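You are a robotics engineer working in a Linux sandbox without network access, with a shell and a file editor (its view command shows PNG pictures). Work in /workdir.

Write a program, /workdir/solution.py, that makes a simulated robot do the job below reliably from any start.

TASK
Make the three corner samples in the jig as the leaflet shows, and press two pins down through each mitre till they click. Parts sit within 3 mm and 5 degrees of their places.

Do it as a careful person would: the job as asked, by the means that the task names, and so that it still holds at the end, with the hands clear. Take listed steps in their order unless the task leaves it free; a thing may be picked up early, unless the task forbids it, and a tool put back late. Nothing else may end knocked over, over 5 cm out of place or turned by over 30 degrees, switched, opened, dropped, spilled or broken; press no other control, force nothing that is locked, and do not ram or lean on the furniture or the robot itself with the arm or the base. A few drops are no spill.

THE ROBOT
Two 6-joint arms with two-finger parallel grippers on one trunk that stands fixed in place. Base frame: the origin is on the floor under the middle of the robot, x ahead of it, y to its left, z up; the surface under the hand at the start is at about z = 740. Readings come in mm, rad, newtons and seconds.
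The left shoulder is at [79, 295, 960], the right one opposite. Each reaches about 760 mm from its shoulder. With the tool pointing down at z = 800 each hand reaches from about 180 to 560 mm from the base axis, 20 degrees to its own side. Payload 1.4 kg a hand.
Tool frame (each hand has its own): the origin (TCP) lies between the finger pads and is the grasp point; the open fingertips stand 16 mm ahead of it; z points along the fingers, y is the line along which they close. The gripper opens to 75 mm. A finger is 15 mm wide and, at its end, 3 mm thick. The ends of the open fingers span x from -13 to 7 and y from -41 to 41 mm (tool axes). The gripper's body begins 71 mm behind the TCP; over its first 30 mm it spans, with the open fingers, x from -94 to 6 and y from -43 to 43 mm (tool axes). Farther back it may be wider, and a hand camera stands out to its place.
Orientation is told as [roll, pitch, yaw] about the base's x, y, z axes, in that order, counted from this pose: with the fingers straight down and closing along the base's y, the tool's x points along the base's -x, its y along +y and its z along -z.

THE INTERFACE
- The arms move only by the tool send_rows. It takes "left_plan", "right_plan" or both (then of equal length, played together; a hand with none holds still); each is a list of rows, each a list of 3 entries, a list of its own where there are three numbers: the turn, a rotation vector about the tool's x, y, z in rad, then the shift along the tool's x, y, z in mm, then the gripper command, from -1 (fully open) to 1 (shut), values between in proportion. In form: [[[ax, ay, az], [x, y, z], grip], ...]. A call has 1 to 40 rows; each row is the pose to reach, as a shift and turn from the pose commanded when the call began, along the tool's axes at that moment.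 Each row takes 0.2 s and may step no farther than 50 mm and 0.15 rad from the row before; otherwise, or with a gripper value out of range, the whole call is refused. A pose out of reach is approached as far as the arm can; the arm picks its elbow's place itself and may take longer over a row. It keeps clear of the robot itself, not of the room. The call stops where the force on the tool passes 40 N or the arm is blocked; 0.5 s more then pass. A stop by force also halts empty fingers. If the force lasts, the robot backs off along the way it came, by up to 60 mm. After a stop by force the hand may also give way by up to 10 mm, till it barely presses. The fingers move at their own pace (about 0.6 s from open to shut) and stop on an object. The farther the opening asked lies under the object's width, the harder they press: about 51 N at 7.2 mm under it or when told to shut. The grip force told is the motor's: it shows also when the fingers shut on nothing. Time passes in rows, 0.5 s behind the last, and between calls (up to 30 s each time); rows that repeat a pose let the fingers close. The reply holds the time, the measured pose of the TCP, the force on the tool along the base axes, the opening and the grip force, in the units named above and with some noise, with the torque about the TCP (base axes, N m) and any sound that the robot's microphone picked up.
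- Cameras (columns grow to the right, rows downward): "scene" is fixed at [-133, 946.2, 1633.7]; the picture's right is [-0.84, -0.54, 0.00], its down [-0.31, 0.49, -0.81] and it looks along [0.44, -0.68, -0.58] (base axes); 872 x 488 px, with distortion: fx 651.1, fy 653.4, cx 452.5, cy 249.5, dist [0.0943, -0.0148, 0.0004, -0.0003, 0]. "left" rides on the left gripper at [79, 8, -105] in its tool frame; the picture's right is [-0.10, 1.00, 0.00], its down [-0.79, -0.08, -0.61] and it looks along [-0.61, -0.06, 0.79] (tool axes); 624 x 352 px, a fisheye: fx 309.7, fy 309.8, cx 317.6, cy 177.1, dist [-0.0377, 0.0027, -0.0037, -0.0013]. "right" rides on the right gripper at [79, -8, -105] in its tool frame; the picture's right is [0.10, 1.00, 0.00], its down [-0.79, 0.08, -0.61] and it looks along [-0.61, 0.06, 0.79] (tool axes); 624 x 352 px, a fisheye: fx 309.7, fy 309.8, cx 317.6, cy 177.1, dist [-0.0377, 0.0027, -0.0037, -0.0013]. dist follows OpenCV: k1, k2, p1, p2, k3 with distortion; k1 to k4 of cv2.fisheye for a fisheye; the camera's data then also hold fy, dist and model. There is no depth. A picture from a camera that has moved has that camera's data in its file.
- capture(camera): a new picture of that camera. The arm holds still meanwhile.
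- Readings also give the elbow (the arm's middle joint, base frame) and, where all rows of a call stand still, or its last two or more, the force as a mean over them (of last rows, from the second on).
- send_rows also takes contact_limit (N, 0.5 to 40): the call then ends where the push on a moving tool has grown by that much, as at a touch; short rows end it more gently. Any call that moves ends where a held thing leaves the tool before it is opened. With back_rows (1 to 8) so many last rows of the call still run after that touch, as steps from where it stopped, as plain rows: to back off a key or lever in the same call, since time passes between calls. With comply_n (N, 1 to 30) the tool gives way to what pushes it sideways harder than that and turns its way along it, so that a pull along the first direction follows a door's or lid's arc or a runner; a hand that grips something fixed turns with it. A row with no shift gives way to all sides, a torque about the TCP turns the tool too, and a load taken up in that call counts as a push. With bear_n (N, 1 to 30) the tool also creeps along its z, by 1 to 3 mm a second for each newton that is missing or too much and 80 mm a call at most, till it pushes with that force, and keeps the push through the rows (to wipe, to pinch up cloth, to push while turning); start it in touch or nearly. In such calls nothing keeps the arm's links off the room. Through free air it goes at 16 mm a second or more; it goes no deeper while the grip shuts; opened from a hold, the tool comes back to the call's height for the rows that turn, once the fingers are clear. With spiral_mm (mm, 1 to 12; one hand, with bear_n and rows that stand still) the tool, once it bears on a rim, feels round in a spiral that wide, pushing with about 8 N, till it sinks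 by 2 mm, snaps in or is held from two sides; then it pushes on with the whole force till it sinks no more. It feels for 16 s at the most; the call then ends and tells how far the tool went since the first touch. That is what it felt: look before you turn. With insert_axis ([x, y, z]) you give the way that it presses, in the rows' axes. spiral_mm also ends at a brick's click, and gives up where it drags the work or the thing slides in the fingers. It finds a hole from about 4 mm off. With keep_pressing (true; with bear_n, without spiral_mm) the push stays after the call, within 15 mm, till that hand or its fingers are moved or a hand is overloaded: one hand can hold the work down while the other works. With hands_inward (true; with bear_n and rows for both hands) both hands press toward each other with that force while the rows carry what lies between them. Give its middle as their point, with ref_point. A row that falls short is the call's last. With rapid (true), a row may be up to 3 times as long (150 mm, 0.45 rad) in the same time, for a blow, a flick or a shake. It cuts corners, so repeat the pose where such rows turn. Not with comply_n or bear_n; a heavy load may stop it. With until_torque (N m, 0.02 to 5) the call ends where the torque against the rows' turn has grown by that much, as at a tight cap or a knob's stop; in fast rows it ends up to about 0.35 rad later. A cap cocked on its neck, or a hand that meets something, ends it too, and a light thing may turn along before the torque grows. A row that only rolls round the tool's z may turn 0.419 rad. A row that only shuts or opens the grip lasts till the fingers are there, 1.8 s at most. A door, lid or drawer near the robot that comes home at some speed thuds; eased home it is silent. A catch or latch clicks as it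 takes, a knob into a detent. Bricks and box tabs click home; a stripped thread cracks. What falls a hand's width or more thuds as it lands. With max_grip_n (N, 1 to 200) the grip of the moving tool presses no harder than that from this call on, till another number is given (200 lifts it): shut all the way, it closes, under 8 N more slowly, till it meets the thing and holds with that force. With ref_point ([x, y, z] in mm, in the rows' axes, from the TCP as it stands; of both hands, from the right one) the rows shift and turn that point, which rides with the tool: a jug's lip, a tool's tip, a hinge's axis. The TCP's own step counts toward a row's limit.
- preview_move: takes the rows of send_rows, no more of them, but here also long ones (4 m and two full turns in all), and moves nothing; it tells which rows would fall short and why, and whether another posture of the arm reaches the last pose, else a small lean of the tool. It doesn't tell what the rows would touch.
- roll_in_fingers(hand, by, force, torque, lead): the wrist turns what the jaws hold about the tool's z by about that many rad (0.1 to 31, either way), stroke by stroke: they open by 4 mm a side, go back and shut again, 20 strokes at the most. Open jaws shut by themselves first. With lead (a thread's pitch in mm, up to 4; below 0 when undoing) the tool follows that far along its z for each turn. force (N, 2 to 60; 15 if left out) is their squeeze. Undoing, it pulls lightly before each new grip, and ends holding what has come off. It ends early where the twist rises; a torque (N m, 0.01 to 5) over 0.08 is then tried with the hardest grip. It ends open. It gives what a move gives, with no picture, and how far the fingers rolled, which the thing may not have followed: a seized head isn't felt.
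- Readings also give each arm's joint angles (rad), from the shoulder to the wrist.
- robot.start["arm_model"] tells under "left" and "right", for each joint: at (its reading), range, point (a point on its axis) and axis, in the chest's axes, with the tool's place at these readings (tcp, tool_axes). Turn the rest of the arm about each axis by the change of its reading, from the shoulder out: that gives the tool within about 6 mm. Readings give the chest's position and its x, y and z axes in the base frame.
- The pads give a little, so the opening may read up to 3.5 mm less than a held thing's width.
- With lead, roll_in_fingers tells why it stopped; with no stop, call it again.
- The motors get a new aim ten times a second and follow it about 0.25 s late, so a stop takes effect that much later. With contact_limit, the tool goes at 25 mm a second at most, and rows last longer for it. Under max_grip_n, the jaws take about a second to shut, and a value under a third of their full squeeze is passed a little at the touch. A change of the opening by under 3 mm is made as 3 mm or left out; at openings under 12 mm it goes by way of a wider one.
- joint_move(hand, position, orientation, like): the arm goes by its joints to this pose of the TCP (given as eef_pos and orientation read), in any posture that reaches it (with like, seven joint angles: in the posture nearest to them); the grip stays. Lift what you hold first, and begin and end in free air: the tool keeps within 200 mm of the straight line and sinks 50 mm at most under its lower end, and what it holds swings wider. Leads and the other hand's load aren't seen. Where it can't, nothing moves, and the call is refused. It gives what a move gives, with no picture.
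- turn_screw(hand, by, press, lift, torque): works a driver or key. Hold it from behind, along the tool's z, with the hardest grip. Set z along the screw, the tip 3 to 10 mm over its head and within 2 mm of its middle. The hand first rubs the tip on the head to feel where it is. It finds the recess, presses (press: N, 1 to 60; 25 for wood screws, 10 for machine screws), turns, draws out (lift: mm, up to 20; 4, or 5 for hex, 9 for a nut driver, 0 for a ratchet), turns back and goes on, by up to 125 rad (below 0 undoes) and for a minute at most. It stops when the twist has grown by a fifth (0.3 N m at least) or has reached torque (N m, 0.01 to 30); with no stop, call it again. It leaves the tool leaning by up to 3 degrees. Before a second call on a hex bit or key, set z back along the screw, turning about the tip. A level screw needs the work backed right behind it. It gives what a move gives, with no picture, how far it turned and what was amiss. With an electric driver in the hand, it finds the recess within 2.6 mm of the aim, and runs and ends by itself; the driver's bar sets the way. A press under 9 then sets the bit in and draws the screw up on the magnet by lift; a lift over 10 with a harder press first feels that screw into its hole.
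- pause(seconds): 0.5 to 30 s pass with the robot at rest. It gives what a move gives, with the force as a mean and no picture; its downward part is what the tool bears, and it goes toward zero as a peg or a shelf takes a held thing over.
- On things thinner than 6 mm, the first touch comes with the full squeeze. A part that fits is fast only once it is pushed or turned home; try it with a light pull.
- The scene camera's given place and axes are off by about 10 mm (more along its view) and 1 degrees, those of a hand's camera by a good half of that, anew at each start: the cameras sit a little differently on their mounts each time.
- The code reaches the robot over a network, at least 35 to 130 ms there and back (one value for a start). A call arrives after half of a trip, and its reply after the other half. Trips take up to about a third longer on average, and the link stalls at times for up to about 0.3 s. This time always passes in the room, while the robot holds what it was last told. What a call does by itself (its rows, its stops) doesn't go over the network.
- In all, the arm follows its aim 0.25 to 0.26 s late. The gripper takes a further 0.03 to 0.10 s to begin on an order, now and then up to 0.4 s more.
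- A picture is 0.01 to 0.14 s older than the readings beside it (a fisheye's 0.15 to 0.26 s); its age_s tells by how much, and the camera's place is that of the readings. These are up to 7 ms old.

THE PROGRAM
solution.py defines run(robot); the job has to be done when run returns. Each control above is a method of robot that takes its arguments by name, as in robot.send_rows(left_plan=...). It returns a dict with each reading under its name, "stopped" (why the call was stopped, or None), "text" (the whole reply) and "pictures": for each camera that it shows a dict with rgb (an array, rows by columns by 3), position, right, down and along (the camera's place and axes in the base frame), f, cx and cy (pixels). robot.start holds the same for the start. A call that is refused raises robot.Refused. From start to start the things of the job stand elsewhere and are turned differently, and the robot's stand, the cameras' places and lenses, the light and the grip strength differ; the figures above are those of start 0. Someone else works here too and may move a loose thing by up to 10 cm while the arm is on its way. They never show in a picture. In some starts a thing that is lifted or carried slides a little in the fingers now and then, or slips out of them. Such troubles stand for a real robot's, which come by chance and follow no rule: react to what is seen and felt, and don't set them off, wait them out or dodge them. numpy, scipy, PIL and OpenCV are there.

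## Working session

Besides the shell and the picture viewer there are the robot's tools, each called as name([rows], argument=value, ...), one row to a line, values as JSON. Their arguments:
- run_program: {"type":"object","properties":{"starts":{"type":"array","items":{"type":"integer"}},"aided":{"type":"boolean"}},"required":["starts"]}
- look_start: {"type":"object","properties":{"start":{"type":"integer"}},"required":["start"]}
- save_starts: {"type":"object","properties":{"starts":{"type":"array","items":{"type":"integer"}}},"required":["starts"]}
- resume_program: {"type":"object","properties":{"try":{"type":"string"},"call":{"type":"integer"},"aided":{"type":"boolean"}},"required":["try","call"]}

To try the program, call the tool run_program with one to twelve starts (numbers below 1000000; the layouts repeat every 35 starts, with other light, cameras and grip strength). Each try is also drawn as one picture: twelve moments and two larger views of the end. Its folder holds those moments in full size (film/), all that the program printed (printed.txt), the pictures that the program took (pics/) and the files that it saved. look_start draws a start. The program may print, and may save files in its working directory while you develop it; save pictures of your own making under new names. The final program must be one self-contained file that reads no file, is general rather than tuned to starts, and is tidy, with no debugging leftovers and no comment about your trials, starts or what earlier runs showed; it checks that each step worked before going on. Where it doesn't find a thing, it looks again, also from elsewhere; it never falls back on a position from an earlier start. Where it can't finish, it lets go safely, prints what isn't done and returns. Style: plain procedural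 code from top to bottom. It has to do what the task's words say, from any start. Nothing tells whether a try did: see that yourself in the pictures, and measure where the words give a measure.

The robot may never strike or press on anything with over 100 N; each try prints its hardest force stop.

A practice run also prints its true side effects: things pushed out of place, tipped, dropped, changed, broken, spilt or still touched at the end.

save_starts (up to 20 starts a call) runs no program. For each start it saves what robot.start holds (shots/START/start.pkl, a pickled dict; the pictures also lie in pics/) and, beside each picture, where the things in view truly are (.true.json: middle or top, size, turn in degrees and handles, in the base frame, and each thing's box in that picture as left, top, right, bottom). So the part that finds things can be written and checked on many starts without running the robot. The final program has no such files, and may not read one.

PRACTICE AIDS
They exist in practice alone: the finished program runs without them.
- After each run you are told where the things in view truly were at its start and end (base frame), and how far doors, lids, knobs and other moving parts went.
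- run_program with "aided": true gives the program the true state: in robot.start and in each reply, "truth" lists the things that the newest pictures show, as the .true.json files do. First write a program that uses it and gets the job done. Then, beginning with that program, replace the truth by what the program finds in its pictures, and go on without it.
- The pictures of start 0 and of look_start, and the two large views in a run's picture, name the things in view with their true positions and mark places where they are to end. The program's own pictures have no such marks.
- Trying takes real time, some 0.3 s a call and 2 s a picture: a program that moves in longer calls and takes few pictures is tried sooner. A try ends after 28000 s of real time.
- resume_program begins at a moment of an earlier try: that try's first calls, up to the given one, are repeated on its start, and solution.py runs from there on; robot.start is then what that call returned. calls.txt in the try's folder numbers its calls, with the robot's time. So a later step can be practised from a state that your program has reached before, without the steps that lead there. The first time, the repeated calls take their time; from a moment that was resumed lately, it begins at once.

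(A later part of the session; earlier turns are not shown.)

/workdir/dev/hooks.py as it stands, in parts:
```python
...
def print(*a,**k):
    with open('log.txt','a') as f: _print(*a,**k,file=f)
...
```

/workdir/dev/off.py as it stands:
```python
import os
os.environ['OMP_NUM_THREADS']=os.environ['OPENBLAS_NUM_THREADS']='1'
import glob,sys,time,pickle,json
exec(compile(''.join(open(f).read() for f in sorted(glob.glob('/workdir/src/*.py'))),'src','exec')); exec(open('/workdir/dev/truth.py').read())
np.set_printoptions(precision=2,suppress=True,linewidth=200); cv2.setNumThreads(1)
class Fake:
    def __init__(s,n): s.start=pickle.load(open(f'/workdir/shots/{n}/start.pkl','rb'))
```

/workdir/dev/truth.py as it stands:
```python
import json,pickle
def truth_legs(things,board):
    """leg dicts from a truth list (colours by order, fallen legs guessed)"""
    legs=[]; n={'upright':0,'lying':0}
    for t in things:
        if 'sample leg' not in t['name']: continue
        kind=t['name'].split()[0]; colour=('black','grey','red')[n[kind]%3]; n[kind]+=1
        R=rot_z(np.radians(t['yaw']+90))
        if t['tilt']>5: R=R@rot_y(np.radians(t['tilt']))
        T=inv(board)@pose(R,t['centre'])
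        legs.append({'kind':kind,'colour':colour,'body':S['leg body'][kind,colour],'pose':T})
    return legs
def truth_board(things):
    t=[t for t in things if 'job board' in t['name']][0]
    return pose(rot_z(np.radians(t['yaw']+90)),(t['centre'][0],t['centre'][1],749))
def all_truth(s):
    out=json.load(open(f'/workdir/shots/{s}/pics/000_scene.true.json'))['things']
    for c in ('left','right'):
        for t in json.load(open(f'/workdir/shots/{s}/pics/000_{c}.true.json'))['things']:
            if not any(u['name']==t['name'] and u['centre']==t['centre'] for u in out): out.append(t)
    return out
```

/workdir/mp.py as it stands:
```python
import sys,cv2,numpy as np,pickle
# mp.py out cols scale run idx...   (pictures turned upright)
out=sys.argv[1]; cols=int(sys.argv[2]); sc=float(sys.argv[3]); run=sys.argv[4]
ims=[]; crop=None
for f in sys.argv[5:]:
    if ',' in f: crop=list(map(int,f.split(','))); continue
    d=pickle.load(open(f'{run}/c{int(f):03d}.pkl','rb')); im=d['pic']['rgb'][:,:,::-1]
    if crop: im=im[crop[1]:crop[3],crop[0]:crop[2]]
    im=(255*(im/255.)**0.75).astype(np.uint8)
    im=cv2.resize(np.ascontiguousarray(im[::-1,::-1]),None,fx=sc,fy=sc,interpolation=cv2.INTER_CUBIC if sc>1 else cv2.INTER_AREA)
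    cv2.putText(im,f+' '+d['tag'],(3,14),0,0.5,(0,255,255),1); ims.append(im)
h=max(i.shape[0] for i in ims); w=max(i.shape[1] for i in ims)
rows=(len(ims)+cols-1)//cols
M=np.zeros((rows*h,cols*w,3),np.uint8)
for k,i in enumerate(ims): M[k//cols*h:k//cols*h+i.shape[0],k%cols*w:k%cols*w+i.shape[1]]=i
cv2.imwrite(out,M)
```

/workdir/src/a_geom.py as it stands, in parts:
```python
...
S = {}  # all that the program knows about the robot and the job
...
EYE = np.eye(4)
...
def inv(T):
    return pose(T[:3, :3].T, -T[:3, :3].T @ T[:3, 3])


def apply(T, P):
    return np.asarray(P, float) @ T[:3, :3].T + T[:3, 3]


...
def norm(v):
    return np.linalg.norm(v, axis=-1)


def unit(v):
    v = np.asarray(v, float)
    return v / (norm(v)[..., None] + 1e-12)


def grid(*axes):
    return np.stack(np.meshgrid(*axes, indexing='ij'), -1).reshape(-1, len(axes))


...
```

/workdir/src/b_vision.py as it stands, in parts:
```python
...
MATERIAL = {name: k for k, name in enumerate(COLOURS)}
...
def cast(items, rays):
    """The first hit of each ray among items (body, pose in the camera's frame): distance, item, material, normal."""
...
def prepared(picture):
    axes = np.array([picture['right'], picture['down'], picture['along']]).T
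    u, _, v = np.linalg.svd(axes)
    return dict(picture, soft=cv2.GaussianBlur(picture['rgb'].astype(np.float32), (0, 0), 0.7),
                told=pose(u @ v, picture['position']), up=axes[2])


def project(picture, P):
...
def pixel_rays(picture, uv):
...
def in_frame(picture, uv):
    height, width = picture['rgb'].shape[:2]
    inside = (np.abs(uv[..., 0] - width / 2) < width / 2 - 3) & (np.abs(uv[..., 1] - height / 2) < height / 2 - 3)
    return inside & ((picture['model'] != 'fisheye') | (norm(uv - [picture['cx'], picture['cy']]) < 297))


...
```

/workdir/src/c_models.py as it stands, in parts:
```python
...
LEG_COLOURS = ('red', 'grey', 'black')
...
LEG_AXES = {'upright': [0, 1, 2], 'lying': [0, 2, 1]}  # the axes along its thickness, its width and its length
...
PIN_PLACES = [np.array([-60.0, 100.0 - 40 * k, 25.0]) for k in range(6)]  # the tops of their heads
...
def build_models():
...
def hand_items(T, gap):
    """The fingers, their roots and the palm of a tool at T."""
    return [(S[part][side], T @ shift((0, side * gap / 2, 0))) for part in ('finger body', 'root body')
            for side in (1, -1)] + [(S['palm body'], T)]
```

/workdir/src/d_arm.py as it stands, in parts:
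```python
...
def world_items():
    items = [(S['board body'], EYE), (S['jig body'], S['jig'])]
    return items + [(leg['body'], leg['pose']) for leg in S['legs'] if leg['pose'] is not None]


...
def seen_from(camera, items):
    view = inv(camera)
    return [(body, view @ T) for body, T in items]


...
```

run_program(starts=[71,72,78,83,85,89,91,95,97,101,104,77], aided=true)

```text
start 71: the program ran to its end; ended at 100 s after 39 calls; force stops 0; side effects: none; picture: runs/021_start71/film.png
truly, at the start (base frame, mm): upright sample leg middle [329.0, 112.0, 799.0], turned -96.0 degrees; lying sample leg middle [360.0, -345.0, 764.0], turned 41.0 degrees; upright sample leg middle [682.0, 76.0, 784.0], turned 89.0 degrees; lying sample leg middle [322.0, 25.0, 764.0], turned 73.0 degrees; upright sample leg middle [385.0, -86.0, 799.0], turned -22.0 degrees; lying sample leg middle [386.0, -244.0, 764.0], turned -41.0 degrees; corner sample job board middle [480.0, -82.0, 757.0], turned -90.0 degrees; pinning jig middle [540.0, -82.0, 798.0], turned -90.0 degrees; keepsake button middle [333.0, 438.0, 750.0], turned -90.0 degrees; peg holder middle [333.0, 498.0, 744.0], turned -90.0 degrees
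truly, at the end (base frame, mm): upright sample leg middle [329.0, 112.0, 799.0], turned -96.0 degrees; lying sample leg middle [360.0, -345.0, 764.0], turned 41.0 degrees; upright sample leg middle [682.0, 76.0, 784.0], turned 89.0 degrees; lying sample leg middle [322.0, 25.0, 764.0], turned 73.0 degrees; upright sample leg middle [385.0, -86.0, 799.0], turned -22.0 degrees; lying sample leg middle [386.0, -244.0, 764.0], turned -41.0 degrees; corner pin middle [420.0, 18.0, 761.0], turned -90.0 degrees; pinning jig middle [540.0, -82.0, 798.0], turned -90.0 degrees; corner sample job board middle [480.0, -82.0, 757.0], turned -90.0 degrees; leaflet middle [806.0, -105.0, 873.0], turned -80.0 degrees

start 72: the program ran to its end; ended at 75 s after 36 calls; force stops 0; side effects: none; picture: runs/021_start72/film.png
truly, at the start (base frame, mm): upright sample leg middle [632.0, 43.0, 749.0], turned -23.0 degrees; lying sample leg middle [625.0, -449.0, 749.0], turned 86.0 degrees; upright sample leg middle [411.0, -30.0, 799.0], turned -166.0 degrees; lying sample leg middle [277.0, -134.0, 764.0], turned 141.0 degrees; upright sample leg middle [475.0, 231.0, 799.0], turned 146.0 degrees; lying sample leg middle [566.0, -174.0, 764.0], turned 99.0 degrees; corner sample job board middle [430.0, -82.0, 757.0], turned -90.0 degrees; pinning jig middle [490.0, -82.0, 798.0], turned -90.0 degrees; keepsake button middle [283.0, 438.0, 750.0], turned -90.0 degrees
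truly, at the end (base frame, mm): upright sample leg middle [632.0, 43.0, 749.0], turned -23.0 degrees; lying sample leg middle [625.0, -449.0, 749.0], turned 86.0 degrees; upright sample leg middle [411.0, -30.0, 799.0], turned -166.0 degrees; lying sample leg middle [277.0, -134.0, 764.0], turned 141.0 degrees; upright sample leg middle [475.0, 231.0, 799.0], turned 146.0 degrees; lying sample leg middle [566.0, -174.0, 764.0], turned 99.0 degrees; pinning jig middle [490.0, -82.0, 798.0], turned -90.0 degrees; corner sample job board middle [430.0, -82.0, 757.0], turned -90.0 degrees; leaflet middle [758.0, -30.0, 873.0], turned -95.0 degrees; keepsake button middle [283.0, 438.0, 750.0], turned -90.0 degrees; peg holder middle [283.0, 498.0, 744.0], turned -90.0 degrees; keepsake plate middle [283.0, 538.0, 750.0], turned -90.0 degrees

start 78: the program ran to its end; ended at 82 s after 37 calls; force stops 0; side effects: none; picture: runs/021_start78/film.png
truly, at the start (base frame, mm): upright sample leg middle [360.0, 413.0, 799.0], turned -13.0 degrees; lying sample leg middle [327.0, -280.0, 764.0], turned -106.0 degrees; upright sample leg middle [457.0, 240.0, 799.0], turned 117.0 degrees; lying sample leg middle [447.0, -306.0, 764.0], turned -53.0 degrees; upright sample leg middle [453.0, 307.0, 799.0], turned 81.0 degrees; lying sample leg middle [584.0, -174.0, 758.0], turned 31.0 degrees; corner sample job board middle [480.0, 68.0, 757.0], turned -90.0 degrees; pinning jig middle [540.0, 68.0, 798.0], turned -90.0 degrees
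truly, at the end (base frame, mm): upright sample leg middle [360.0, 413.0, 799.0], turned -13.0 degrees; lying sample leg middle [327.0, -280.0, 764.0], turned -106.0 degrees; upright sample leg middle [457.0, 240.0, 799.0], turned 117.0 degrees; lying sample leg middle [447.0, -306.0, 764.0], turned -53.0 degrees; upright sample leg middle [453.0, 307.0, 799.0], turned 81.0 degrees; lying sample leg middle [584.0, -174.0, 758.0], turned 31.0 degrees; corner pin middle [420.0, 168.0, 761.0], turned -90.0 degrees; corner pin middle [420.0, 128.0, 761.0], turned -90.0 degrees; corner pin middle [420.0, 88.0, 761.0], turned -90.0 degrees; corner pin middle [420.0, 48.0, 761.0], turned -90.0 degrees; corner pin middle [420.0, 8.0, 761.0], turned -90.0 degrees; corner pin middle [420.0, -32.0, 761.0], turned -90.0 degrees; pinning jig middle [540.0, 68.0, 798.0], turned -90.0 degrees; corner sample job board middle [480.0, 68.0, 757.0], turned -90.0 degrees; keepsake button middle [333.0, 588.0, 750.0], turned -90.0 degrees; leaflet middle [780.0, 77.0, 873.0], turned -96.0 degrees

start 83: the program ran to its end; ended at 76 s after 36 calls; force stops 0; side effects: none; picture: runs/021_start83/film.png
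truly, at the start (base frame, mm): upright sample leg middle [355.0, 168.0, 790.0], turned 72.0 degrees; lying sample leg middle [338.0, -374.0, 749.0], turned -125.0 degrees; upright sample leg middle [540.0, 55.0, 799.0], turned 115.0 degrees; lying sample leg middle [396.0, -118.0, 764.0], turned 133.0 degrees; upright sample leg middle [485.0, 62.0, 799.0], turned 95.0 degrees; lying sample leg middle [591.0, -413.0, 764.0], turned 16.0 degrees; corner sample job board middle [530.0, -182.0, 757.0], turned -90.0 degrees; pinning jig middle [590.0, -182.0, 798.0], turned -90.0 degrees; keepsake button middle [383.0, 338.0, 750.0], turned -90.0 degrees; peg holder middle [383.0, 398.0, 744.0], turned -90.0 degrees; keepsake plate middle [383.0, 438.0, 750.0], turned -90.0 degrees
truly, at the end (base frame, mm): upright sample leg middle [355.0, 168.0, 790.0], turned 72.0 degrees; lying sample leg middle [338.0, -374.0, 749.0], turned -125.0 degrees; upright sample leg middle [540.0, 55.0, 799.0], turned 115.0 degrees; lying sample leg middle [396.0, -118.0, 764.0], turned 133.0 degrees; upright sample leg middle [485.0, 62.0, 799.0], turned 95.0 degrees; lying sample leg middle [591.0, -413.0, 764.0], turned 16.0 degrees; corner pin middle [470.0, -82.0, 761.0], turned -90.0 degrees; corner pin middle [470.0, -122.0, 761.0], turned -90.0 degrees; corner pin middle [470.0, -162.0, 761.0], turned -90.0 degrees; corner pin middle [470.0, -202.0, 761.0], turned -90.0 degrees; corner pin middle [470.0, -242.0, 761.0], turned -90.0 degrees; corner pin middle [470.0, -282.0, 761.0], turned -90.0 degrees; pinning jig middle [590.0, -182.0, 798.0], turned -90.0 degrees; corner sample job board middle [530.0, -182.0, 757.0], turned -90.0 degrees; keepsake plate middle [383.0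, 438.0, 750.0], turned -90.0 degrees; peg holder middle [383.0, 398.0, 744.0], turned -90.0 degrees

start 85: the program ran to its end; ended at 92 s after 38 calls; force stops 0; side effects: none; picture: runs/021_start85/film.png
truly, at the start (base frame, mm): upright sample leg middle [271.0, 123.0, 799.0], turned 174.0 degrees; lying sample leg middle [315.0, -270.0, 764.0], turned -177.0 degrees; upright sample leg middle [235.0, 297.0, 799.0], turned -63.0 degrees; lying sample leg middle [241.0, -114.0, 764.0], turned 29.0 degrees; upright sample leg middle [403.0, 225.0, 799.0], turned -103.0 degrees; lying sample leg middle [597.0, -364.0, 755.0], turned 111.0 degrees; pinning jig middle [440.0, -32.0, 798.0], turned -90.0 degrees; corner sample job board middle [380.0, -32.0, 757.0], turned -90.0 degrees
truly, at the end (base frame, mm): upright sample leg middle [271.0, 123.0, 799.0], turned 174.0 degrees; lying sample leg middle [315.0, -270.0, 764.0], turned -177.0 degrees; upright sample leg middle [235.0, 297.0, 799.0], turned -63.0 degrees; lying sample leg middle [241.0, -114.0, 764.0], turned 29.0 degrees; upright sample leg middle [403.0, 225.0, 799.0], turned -103.0 degrees; lying sample leg middle [597.0, -364.0, 755.0], turned 111.0 degrees; corner pin middle [320.0, 68.0, 761.0], turned -90.0 degrees; corner pin middle [320.0, 28.0, 761.0], turned -90.0 degrees; corner pin middle [320.0, -12.0, 761.0], turned -90.0 degrees; corner pin middle [320.0, -52.0, 761.0], turned -90.0 degrees; corner pin middle [320.0, -92.0, 761.0], turned -90.0 degrees; corner pin middle [320.0, -132.0, 761.0], turned -90.0 degrees; pinning jig middle [440.0, -32.0, 798.0], turned -90.0 degrees; corner sample job board middle [380.0, -32.0, 757.0], turned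 -90.0 degrees; leaflet middle [714.0, -46.0, 873.0], turned -100.0 degrees

start 89: the program ran to its end; ended at 96 s after 39 calls; force stops 0; side effects: none; picture: runs/021_start89/film.png
truly, at the start (base frame, mm): upright sample leg middle [385.0, 162.0, 799.0], turned 54.0 degrees; lying sample leg middle [226.0, -216.0, 764.0], turned -93.0 degrees; upright sample leg middle [315.0, 285.0, 799.0], turned -150.0 degrees; lying sample leg middle [272.0, -330.0, 764.0], turned 16.0 degrees; upright sample leg middle [265.0, 70.0, 799.0], turned 80.0 degrees; lying sample leg middle [251.0, -472.0, 758.0], turned 134.0 degrees; pinning jig middle [440.0, -82.0, 798.0], turned -90.0 degrees; corner sample job board middle [380.0, -82.0, 757.0], turned -90.0 degrees
truly, at the end (base frame, mm): upright sample leg middle [385.0, 162.0, 799.0], turned 54.0 degrees; lying sample leg middle [226.0, -216.0, 764.0], turned -93.0 degrees; upright sample leg middle [315.0, 285.0, 799.0], turned -150.0 degrees; lying sample leg middle [272.0, -330.0, 764.0], turned 16.0 degrees; upright sample leg middle [265.0, 70.0, 799.0], turned 80.0 degrees; lying sample leg middle [251.0, -472.0, 758.0], turned 134.0 degrees; corner pin middle [320.0, 18.0, 761.0], turned -90.0 degrees; corner pin middle [320.0, -22.0, 761.0], turned -90.0 degrees; keepsake button middle [233.0, 438.0, 750.0], turned -90.0 degrees; peg holder middle [233.0, 498.0, 744.0], turned -90.0 degrees; keepsake plate middle [233.0, 538.0, 750.0], turned -90.0 degrees

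start 91: the program ran to its end; ended at 88 s after 37 calls; force stops 0; side effects: none; picture: runs/021_start91/film.png
truly, at the start (base frame, mm): upright sample leg middle [571.0, 355.0, 758.0], turned -5.0 degrees; lying sample leg middle [684.0, -460.0, 749.0], turned 115.0 degrees; upright sample leg middle [404.0, 70.0, 799.0], turned 8.0 degrees; lying sample leg middle [413.0, -300.0, 764.0], turned -40.0 degrees; upright sample leg middle [468.0, 166.0, 799.0], turned 17.0 degrees; lying sample leg middle [343.0, -514.0, 764.0], turned 154.0 degrees; corner sample job board middle [480.0, -132.0, 757.0], turned -90.0 degrees; pinning jig middle [540.0, -132.0, 798.0], turned -90.0 degrees; keepsake button middle [333.0, 388.0, 750.0], turned -90.0 degrees
truly, at the end (base frame, mm): upright sample leg middle [571.0, 355.0, 758.0], turned -5.0 degrees; lying sample leg middle [684.0, -460.0, 749.0], turned 115.0 degrees; upright sample leg middle [404.0, 70.0, 799.0], turned 8.0 degrees; lying sample leg middle [413.0, -300.0, 764.0], turned -40.0 degrees; upright sample leg middle [468.0, 166.0, 799.0], turned 17.0 degrees; lying sample leg middle [343.0, -514.0, 764.0], turned 154.0 degrees; keepsake button middle [333.0, 388.0, 750.0], turned -90.0 degrees; peg holder middle [333.0, 448.0, 744.0], turned -90.0 degrees; yellow baby t-shirt middle [513.0, 773.0, 763.0], its own corners (two of the hem, then the upper outer ends) [[568.0, 724.0, 775.0], [417.0, 723.0, 742.0], [498.0, 869.0, 741.0], [587.0, 741.0, 767.0]], the middle of its top edge [579.0, 728.0, 742.0], 25% lying open

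start 95: the program ran to its end; ended at 86 s after 37 calls; force stops 0; side effects: none; picture: runs/021_start95/film.png
truly, at the start (base frame, mm): upright sample leg middle [600.0, 357.0, 749.0], turned -38.0 degrees; lying sample leg middle [518.0, -364.0, 764.0], turned 73.0 degrees; upright sample leg middle [524.0, 172.0, 799.0], turned -12.0 degrees; lying sample leg middle [240.0, -367.0, 764.0], turned -17.0 degrees; upright sample leg middle [239.0, 18.0, 799.0], turned 178.0 degrees; lying sample leg middle [285.0, -261.0, 764.0], turned 177.0 degrees; corner sample job board middle [380.0, 18.0, 757.0], turned -90.0 degrees; pinning jig middle [440.0, 18.0, 798.0], turned -90.0 degrees
truly, at the end (base frame, mm): upright sample leg middle [600.0, 357.0, 749.0], turned -38.0 degrees; lying sample leg middle [518.0, -364.0, 764.0], turned 73.0 degrees; upright sample leg middle [524.0, 172.0, 799.0], turned -12.0 degrees; lying sample leg middle [240.0, -367.0, 764.0], turned -17.0 degrees; upright sample leg middle [239.0, 18.0, 799.0], turned 178.0 degrees; lying sample leg middle [285.0, -261.0, 764.0], turned 177.0 degrees; corner pin middle [320.0, 118.0, 761.0], turned -90.0 degrees; corner pin middle [320.0, 78.0, 761.0], turned -90.0 degrees; corner pin middle [320.0, 38.0, 761.0], turned -90.0 degrees; corner pin middle [320.0, -2.0, 761.0], turned -90.0 degrees; keepsake button middle [233.0, 538.0, 750.0], turned -90.0 degrees; pinning jig middle [440.0, 18.0, 798.0], turned -90.0 degrees; peg holder middle [233.0, 598.0, 744.0], turned -90.0 degrees; corner sample job board middle [380.0, 18.0, 757.0], turned -90.0 degrees

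start 97: the program ran to its end; ended at 79 s after 37 calls; force stops 0; side effects: none; picture: runs/021_start97/film.png
truly, at the start (base frame, mm): upright sample leg middle [513.0, 372.0, 799.0], turned -171.0 degrees; lying sample leg middle [477.0, -439.0, 764.0], turned 177.0 degrees; upright sample leg middle [524.0, 218.0, 799.0], turned 119.0 degrees; lying sample leg middle [270.0, -396.0, 764.0], turned 41.0 degrees; upright sample leg middle [332.0, 179.0, 799.0], turned 108.0 degrees; lying sample leg middle [624.0, -348.0, 755.0], turned 161.0 degrees; corner sample job board middle [430.0, -32.0, 757.0], turned -90.0 degrees; pinning jig middle [490.0, -32.0, 798.0], turned -90.0 degrees; keepsake button middle [283.0, 488.0, 750.0], turned -90.0 degrees
truly, at the end (base frame, mm): upright sample leg middle [513.0, 372.0, 799.0], turned -171.0 degrees; lying sample leg middle [477.0, -439.0, 764.0], turned 177.0 degrees; upright sample leg middle [524.0, 218.0, 799.0], turned 119.0 degrees; lying sample leg middle [270.0, -396.0, 764.0], turned 41.0 degrees; upright sample leg middle [332.0, 179.0, 799.0], turned 108.0 degrees; lying sample leg middle [624.0, -348.0, 755.0], turned 161.0 degrees; corner pin middle [370.0, 68.0, 761.0], turned -90.0 degrees; corner pin middle [370.0, 28.0, 761.0], turned -90.0 degrees; corner pin middle [370.0, -12.0, 761.0], turned -90.0 degrees; keepsake button middle [283.0, 488.0, 750.0], turned -90.0 degrees; peg holder middle [283.0, 548.0, 744.0], turned -90.0 degrees; keepsake plate middle [283.0, 588.0, 750.0], turned -90.0 degrees

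start 101: the program ran to its end; ended at 82 s after 37 calls; force stops 0; side effects: none; picture: runs/021_start101/film.png
truly, at the start (base frame, mm): upright sample leg middle [379.0, 46.0, 799.0], turned -88.0 degrees; lying sample leg middle [643.0, -482.0, 764.0], turned -17.0 degrees; upright sample leg middle [752.0, 210.0, 749.0], turned 42.0 degrees; lying sample leg middle [403.0, -334.0, 764.0], turned 36.0 degrees; upright sample leg middle [409.0, 420.0, 754.0], turned -19.0 degrees; lying sample leg middle [577.0, -421.0, 758.0], turned -90.0 degrees; keepsake button middle [382.0, 438.0, 750.0], turned -89.0 degrees; peg holder middle [383.0, 498.0, 744.0], turned -90.0 degrees; keepsake plate middle [383.0, 538.0, 750.0], turned -90.0 degrees; corner sample job board middle [530.0, -82.0, 757.0], turned -90.0 degrees; pinning jig middle [590.0, -82.0, 798.0], turned -90.0 degrees
truly, at the end (base frame, mm): upright sample leg middle [379.0, 46.0, 799.0], turned -88.0 degrees; lying sample leg middle [643.0, -482.0, 764.0], turned -17.0 degrees; upright sample leg middle [752.0, 210.0, 749.0], turned 42.0 degrees; lying sample leg middle [403.0, -334.0, 764.0], turned 36.0 degrees; upright sample leg middle [409.0, 420.0, 754.0], turned -19.0 degrees; lying sample leg middle [577.0, -421.0, 758.0], turned -90.0 degrees; keepsake button middle [382.0, 438.0, 750.0], turned -89.0 degrees; peg holder middle [383.0, 498.0, 744.0], turned -90.0 degrees; keepsake plate middle [383.0, 538.0, 750.0], turned -90.0 degrees

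start 104: the program ran to its end; ended at 75 s after 37 calls; force stops 0; side effects: none; picture: runs/021_start104/film.png
truly, at the start (base frame, mm): upright sample leg middle [662.0, 373.0, 799.0], turned -155.0 degrees; lying sample leg middle [585.0, -427.0, 758.0], turned -19.0 degrees; upright sample leg middle [682.0, 152.0, 799.0], turned 25.0 degrees; lying sample leg middle [399.0, -424.0, 764.0], turned -29.0 degrees; upright sample leg middle [602.0, 251.0, 799.0], turned 132.0 degrees; lying sample leg middle [380.0, -239.0, 764.0], turned -149.0 degrees; keepsake button middle [383.0, 488.0, 750.0], turned -90.0 degrees; peg holder middle [383.0, 548.0, 744.0], turned -90.0 degrees; keepsake plate middle [383.0, 588.0, 750.0], turned -90.0 degrees; corner sample job board middle [530.0, -32.0, 757.0], turned -90.0 degrees; pinning jig middle [590.0, -32.0, 798.0], turned -90.0 degrees
truly, at the end (base frame, mm): upright sample leg middle [662.0, 373.0, 799.0], turned -155.0 degrees; lying sample leg middle [585.0, -427.0, 758.0], turned -19.0 degrees; upright sample leg middle [682.0, 152.0, 799.0], turned 25.0 degrees; lying sample leg middle [399.0, -424.0, 764.0], turned -29.0 degrees; upright sample leg middle [602.0, 251.0, 799.0], turned 132.0 degrees; lying sample leg middle [380.0, -239.0, 764.0], turned -149.0 degrees; keepsake button middle [383.0, 488.0, 750.0], turned -90.0 degrees; peg holder middle [383.0, 548.0, 744.0], turned -90.0 degrees; pinning jig middle [590.0, -32.0, 798.0], turned -90.0 degrees; keepsake plate middle [383.0, 588.0, 750.0], turned -90.0 degrees; corner sample job board middle [530.0, -32.0, 757.0], turned -90.0 degrees

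start 77: the program ran to its end; ended at 87 s after 37 calls; force stops 0; side effects: none; picture: runs/021_start77/film.png
truly, at the start (base frame, mm): upright sample leg middle [397.0, 283.0, 799.0], turned -172.0 degrees; lying sample leg middle [628.0, -58.0, 764.0], turned 101.0 degrees; upright sample leg middle [615.0, 188.0, 799.0], turned 90.0 degrees; lying sample leg middle [350.0, -57.0, 764.0], turned 138.0 degrees; upright sample leg middle [638.0, 142.0, 799.0], turned 116.0 degrees; lying sample leg middle [345.0, -266.0, 764.0], turned 104.0 degrees; corner sample job board middle [480.0, 18.0, 757.0], turned -90.0 degrees; pinning jig middle [540.0, 18.0, 798.0], turned -90.0 degrees
truly, at the end (base frame, mm): upright sample leg middle [397.0, 283.0, 799.0], turned -172.0 degrees; lying sample leg middle [628.0, -58.0, 764.0], turned 101.0 degrees; upright sample leg middle [615.0, 188.0, 799.0], turned 90.0 degrees; lying sample leg middle [350.0, -57.0, 764.0], turned 138.0 degrees; upright sample leg middle [638.0, 142.0, 799.0], turned 116.0 degrees; lying sample leg middle [345.0, -266.0, 764.0], turned 104.0 degrees; corner pin middle [420.0, 118.0, 761.0], turned -90.0 degrees; corner pin middle [420.0, 78.0, 761.0], turned -90.0 degrees; pinning jig middle [540.0, 18.0, 798.0], turned -90.0 degrees; corner sample job board middle [480.0, 18.0, 757.0], turned -90.0 degrees; leaflet middle [776.0, -51.0, 873.0], turned -93.0 degrees
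```

```bash
cd /workdir; for d in runs/021_*; do echo -n "${d#runs/021_start}: "; grep pic $d/log.txt | awk '{printf "%s ", $4}'; echo; done; cat runs/021_start101/log.txt | head -14; python mp.py v/a.png 4 0.6 runs/021_start101 3 4 5 6 7 8 9 10 11 12 13 14 15 16 17 18
```

```text
101: 0.54 0.59 0.64 0.53 0.66 0.65 0.63 0.54 0.63 0.65 0.56 0.57 0.64 0.59 0.64 0.64 0.59 0.60 
104: 0.54 0.57 0.58 0.57 0.68 0.55 0.54 0.64 0.55 0.67 0.63 0.54 0.62 0.62 0.58 0.67 0.58 0.58 
71: 0.58 0.60 0.68 0.57 0.64 0.62 0.63 0.57 0.56 0.63 0.59 0.68 0.60 0.56 0.66 0.61 0.65 0.65 
72: 0.61 0.58 0.67 0.63 0.59 0.65 0.52 0.62 0.65 0.61 0.57 0.59 0.63 0.62 0.68 0.67 0.66 0.65 
77: 0.52 0.57 0.53 0.53 0.57 0.51 0.50 0.55 0.61 0.64 0.63 0.62 0.56 0.58 0.57 0.50 0.51 0.54 
78: 0.61 0.52 0.60 0.65 0.62 0.59 0.61 0.59 0.57 0.63 0.56 0.60 0.60 0.61 0.64 0.65 0.64 0.64 
83: 0.53 0.53 0.60 0.51 0.62 0.54 0.48 0.60 0.53 0.53 0.47 0.61 0.61 0.55 0.51 0.53 0.55 0.54 
85: 0.61 0.59 0.63 0.65 0.66 0.57 0.61 0.58 0.58 0.58 0.53 0.55 0.54 0.59 0.64 0.63 0.56 0.56 
89: 0.67 0.61 0.59 0.69 0.68 0.68 0.56 0.62 0.55 0.65 0.61 0.65 0.59 0.60 0.64 0.64 0.64 0.61 
91: 0.57 0.61 0.62 0.57 0.57 0.53 0.63 0.59 0.65 0.62 0.60 0.55 0.57 0.56 0.62 0.60 0.51 0.51 
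95: 0.47 0.63 0.55 0.59 0.59 0.54 0.53 0.51 0.62 0.63 0.54 0.67 0.61 0.54 0.60 0.54 0.56 0.57 
97: 0.59 0.59 0.65 0.62 0.64 0.60 0.61 0.60 0.59 0.64 0.63 0.67 0.62 0.61 0.61 0.61 0.60 0.54 
  pic 1 l 0.54 589 [-0.33 -6.28  1.39] [ -4.82  30.44 -15.15] 0.5s
  pic 2 r 0.59 774 [-1.54 -2.66  1.31] [23.02  2.77 -3.72] 0.6s
  pic 3 l 0.64 567 [-0.94  4.74  2.63] [10.33  4.07  7.28] 0.6s
  pic 4 l 0.53 770 [-1.46  1.29 -2.07] [-2.05 -1.96  0.77] 0.6s
  pic 5 l 0.66 479 [-2.46 -2.71 -0.82] [3.49 6.19 0.66] 0.5s
  pic 6 l 0.65 621 [ 1.57 -1.49 -0.88] [-3.22 -3.6  -2.69] 0.1s
  pic 7 l 0.63 538 [ 1.15 -0.67  0.97] [-0.44 -3.37 -1.27] 0.1s
  pic 8 r 0.54 722 [-1.47 -2.01  1.09] [ 3.46 -9.7  -3.3 ] 0.6s
  pic 9 r 0.63 752 [ 0.01 -0.8  -0.86] [ 4.46  2.45 -0.1 ] 0.1s
  pic 10 r 0.65 556 [ 0.11 -1.11  0.05] [-1.76  2.32 -1.5 ] 0.1s
  pic 11 r 0.56 483 [-0.81 -0.04 -0.57] [ 1.15  4.18 -1.38] 0.1s
  pic 12 r 0.57 742 [ 1.22  1.75 -0.89] [ 3.96 -0.39  4.82] 0.1s
  pic 13 r 0.64 676 [-0.68 -0.05 -0.01] [ 1.62  0.41 -0.08] 0.1s
  pic 14 r 0.59 401 [ 0.48  0.25 -0.15] [ 0.8  -3.16  0.87] 0.1s
```

View /workdir/v/a.png

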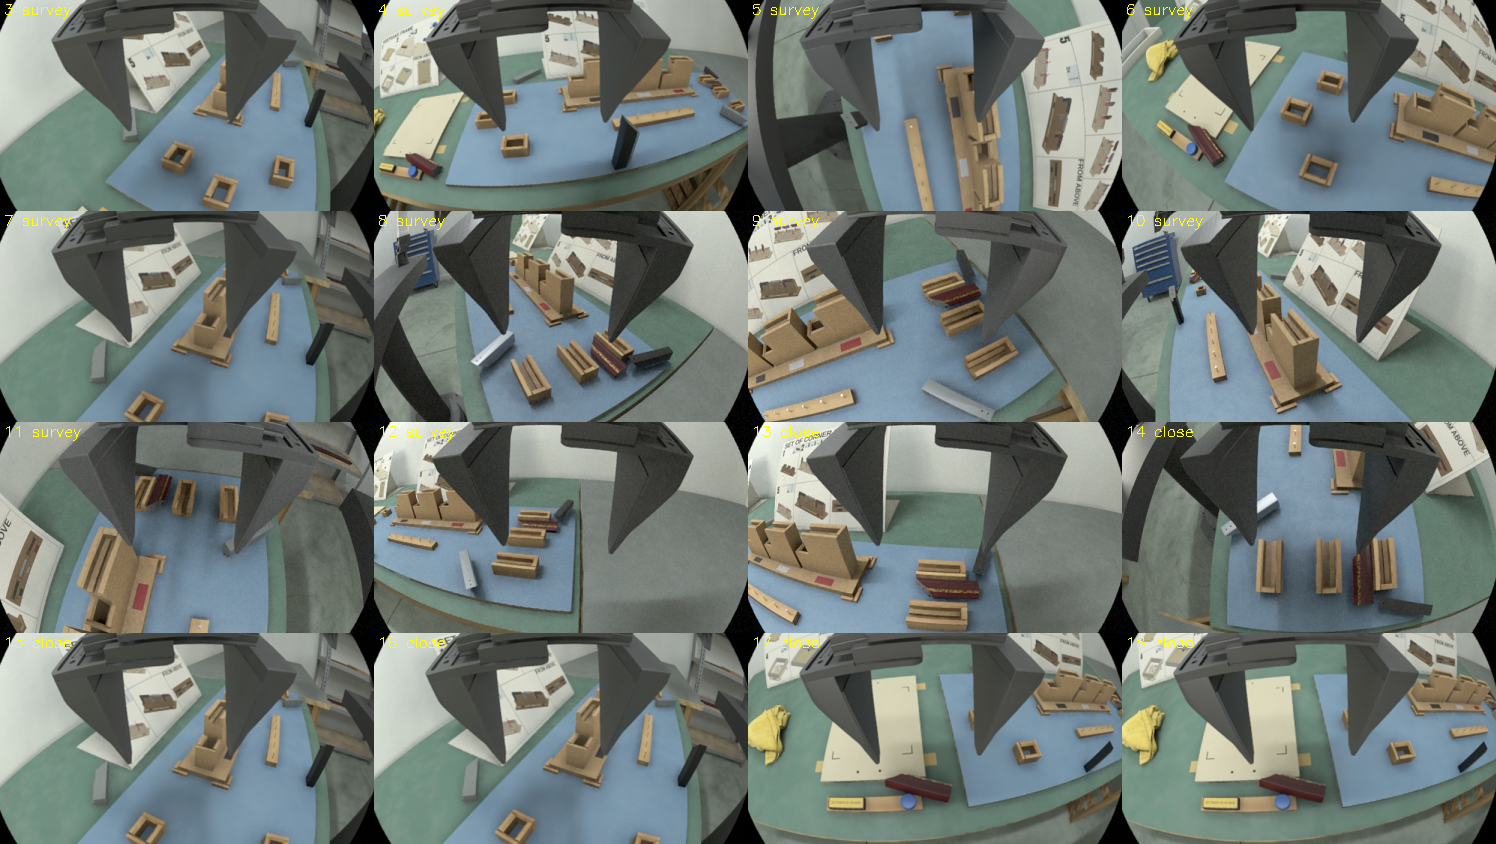

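```bash
cd /workdir && cat >> dev/off.py <<'E'
def load(run,idx=None):
    """pictures of a run"""
    if 'board body' not in S: build_models()
    S.update(jig=EYE,pins=list(PIN_PLACES)); pics=[]
    for f in sorted(glob.glob(f'/workdir/runs/{run}/c[0-9]*.pkl')):
        if idx is not None and int(f[-7:-4]) not in idx: continue
        d=pickle.load(open(f,'rb')); p=prepared(d['pic']); p['own']=seen_from(d['mount'],hand_items(EYE,d['gap'])); p['tag']=d['tag']; p['n']=int(f[-7:-4]); p['d']=d
        if d['holds']: p['own']+=seen_from(d['mount'],[(S['leg body'][d['holds']],d['grasp'])])
        pics.append(p); S['board']=d['board']
    S['legs']=[{'kind':k,'colour':c,'body':S['leg body'][k,c],'pose':None} for k in LEG_AXES for c in LEG_COLOURS]
    return pics
def layout_truth(s):
    th=all_truth(s%35); return truth_legs(th,truth_board(th)),[t for t in th if 'sample leg' in t['name']]
def draw(p,items,scale=1,colour=(0,255,0)):
    im=cv2.resize((255*(p['rgb'][:,:,::-1]/255.)**0.75).astype(np.uint8),None,fx=scale,fy=scale,interpolation=cv2.INTER_CUBIC)
    its=seen_from(p['pose'],items)
    for b,T in its:
        P=apply(T,b['points']); ok=cast(its+p['own'],unit(P))[0]>norm(P)-0.7
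        for u,v in (project(p,P[ok])+0.5)*scale-0.5: cv2.circle(im,(int(round(u)),int(round(v))),0,colour,-1)
    return im
E
cat > t24.py <<'E'
exec(open('dev/off.py').read())
out={}
for run in sorted(glob.glob('runs/021_*'))+['runs/013_start5']:
    s=int(run.split('start')[1]); pics=load(run[5:],range(3,13)); legs,th=layout_truth(s)
    legs=[l for l,t in zip(legs,th) if t['tilt']==0]
    items=world_items()+[(l['body'],l['pose']) for l in legs]
    for p in pics[:6 if s==5 else 99]:
        uv=grid(np.arange(0,352,2.0),np.arange(0,624,2.0))[:,::-1]
        d,who,mat,n=cast(seen_from(p['pose'],items)+p['own'],pixel_rays(p,uv))
        mat=np.where(in_frame(p,uv),mat,99).reshape(176,312).astype(np.uint8)
        logs=np.log(p['soft'][::2,::2]+8); ref=np.median(logs[mat==0],0)
        for name,k in MATERIAL.items():
            m=cv2.erode((mat==k).astype(np.uint8),np.ones((3,3),np.uint8))>0
            x=(logs-ref)[m]; x=x[np.random.permutation(len(x))[:150]]
            out.setdefault(name,[]).append(x)
    print(s,np.exp(ref)-8)
out={k:np.vstack(v) for k,v in out.items()}; pickle.dump(out,open('tmp/colours.pkl','wb'))
im=np.full((600,1400,3),255,np.uint8)
col=dict(blue=(255,120,0),green=(0,160,0),wood=(0,160,255),black=(0,0,0),grey=(160,160,160),red=(0,0,220),cut=(255,0,255))
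for k,c in col.items():
    x=out[k][np.random.permutation(len(out[k]))[:5000]]; f=np.c_[x.mean(1),x[:,0]-x[:,1],x[:,2]-x[:,1]]
    print(k,len(out[k]),np.percentile(f,[2,16,50,84,98],axis=0).T)
    for l,a,b in f: 
        cv2.circle(im,(int(150+a*400),int(100-b*450)),0,c,-1); cv2.circle(im,(int(1150+l*250),int(100-b*450)),0,c,-1)
cv2.imwrite('v/a.png',im)
E
python t24.py
```

```text
101 [ 94.75 119.91 141.11]
104 [111.82 123.9  136.58]
71 [110.52 134.   151.81]
72 [111.3  129.95 136.89]
77 [110.77 129.79 141.58]
78 [130.03 145.63 149.82]
83 [112.38 134.4  145.97]
85 [ 93.08 114.58 134.7 ]
89 [100.38 120.37 133.66]
91 [77.02 87.07 93.25]
95 [134.88 162.87 188.03]
97 [121.96 148.01 172.68]
5 [100.5  115.52 129.27]
blue 18900 [[-0.56 -0.17  0.01  0.09  0.2 ]
 [-0.03 -0.01  0.    0.02  0.05]
 [-0.04 -0.01  0.    0.01  0.02]]
green 18900 [[-0.93 -0.44 -0.21  0.3   0.51]
 [-0.07 -0.04 -0.01  0.21  0.4 ]
 [-0.44 -0.29 -0.27 -0.22 -0.18]]
wood 18900 [[-1.32 -0.75 -0.3   0.03  0.22]
 [ 0.35  0.38  0.41  0.45  0.51]
 [-0.64 -0.54 -0.49 -0.45 -0.39]]
black 10934 [[-1.91 -1.59 -1.18 -0.8  -0.29]
 [-0.02  0.09  0.18  0.22  0.28]
 [-0.28 -0.2  -0.16 -0.1   0.01]]
grey 13416 [[-1.31 -0.79 -0.46  0.09  0.51]
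 [ 0.03  0.11  0.15  0.18  0.25]
 [-0.24 -0.19 -0.14 -0.09 -0.02]]
red 10836 [[-1.93 -1.58 -1.26 -0.75 -0.25]
 [ 0.18  0.28  0.51  0.77  0.99]
 [-0.45 -0.2  -0.13 -0.01  0.07]]
cut 4937 [[-0.93 -0.36 -0.07  0.05  0.22]
 [ 0.15  0.18  0.2   0.21  0.24]
 [-0.27 -0.22 -0.2  -0.19 -0.16]]
```

View /workdir/v/a.png

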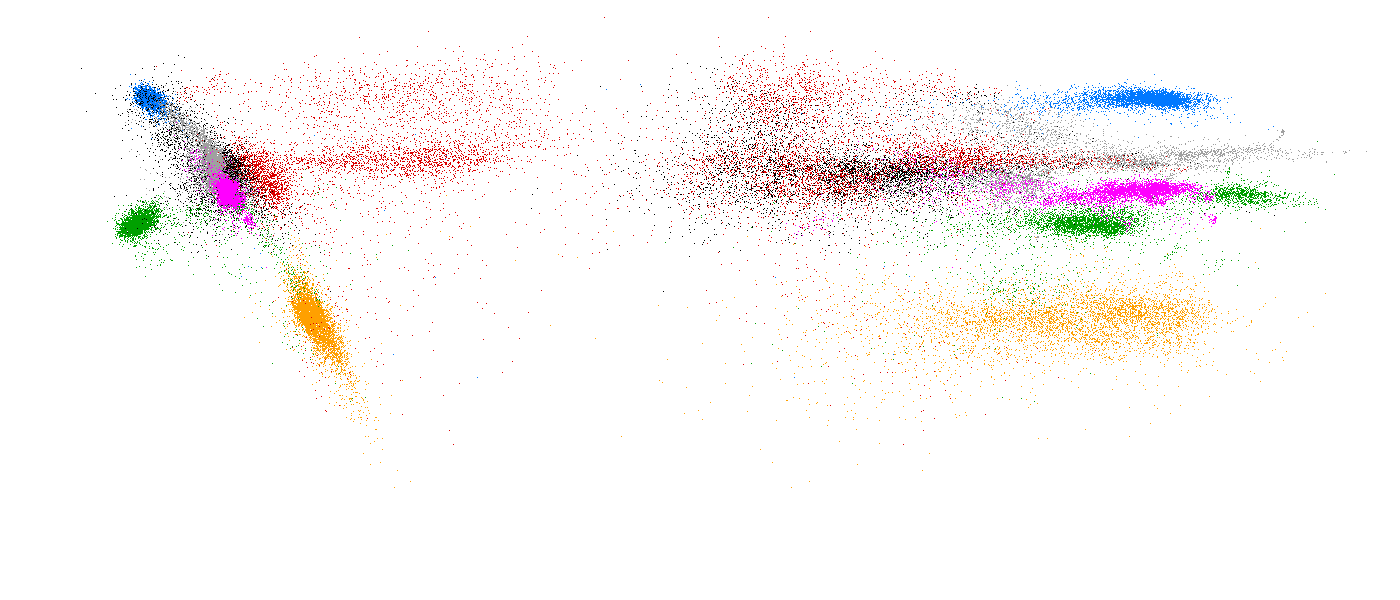

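```bash
cd /workdir && cat > cz.py <<'E'
exec(open('dev/off.py').read())
# cz.py cols scale half  run:x:y:z ...  -> the nearest views of a board point
cols,sc,n=int(sys.argv[1]),float(sys.argv[2]),int(sys.argv[3]); ims=[]
for a in sys.argv[4:]:
    run,*P=a.split(':'); P=np.array(P,float); pics=load(glob.glob('runs/'+run+'*')[0][5:]); c=[]
    for p in pics:
        Q=apply(inv(p['pose']),P); uv=project(p,Q)
        if in_frame(p,uv) and cast(seen_from(p['pose'],world_items())+p['own'],unit(Q)[None])[0][0]>norm(Q)-20: c.append((norm(Q),p['n'],uv,p))
    for d,k,uv,p in sorted(c,key=lambda c:c[:2])[:n]:
        h=int(310*65/d); im=cv2.getRectSubPix(np.ascontiguousarray(p['rgb'][:,:,::-1]),(2*h,2*h),tuple(uv)); im=(255*(im/255.)**0.7).astype(np.uint8)
        im=cv2.resize(np.ascontiguousarray(im[::-1,::-1]),(int(sc),int(sc)),interpolation=cv2.INTER_CUBIC); cv2.putText(im,'%s %d %d'%(run[9:],k,d),(2,12),0,0.4,(0,255,255)); ims.append(im)
ims+=[ims[0]*0]*(-len(ims)%cols)
cv2.imwrite('v/a.png',np.vstack([np.hstack(ims[i:i+cols]) for i in range(0,len(ims),cols)]))
E
python cz.py 6 250 3 021_start71:202:158:35 021_start72:202:125:0 021_start72:195:-367:0 021_start78:104:-242:9 021_start85:217:-332:6 021_start97:194:-316:6 021_start89:-129:-390:9 021_start104:55:-395:9
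```

```text
(no output)
```

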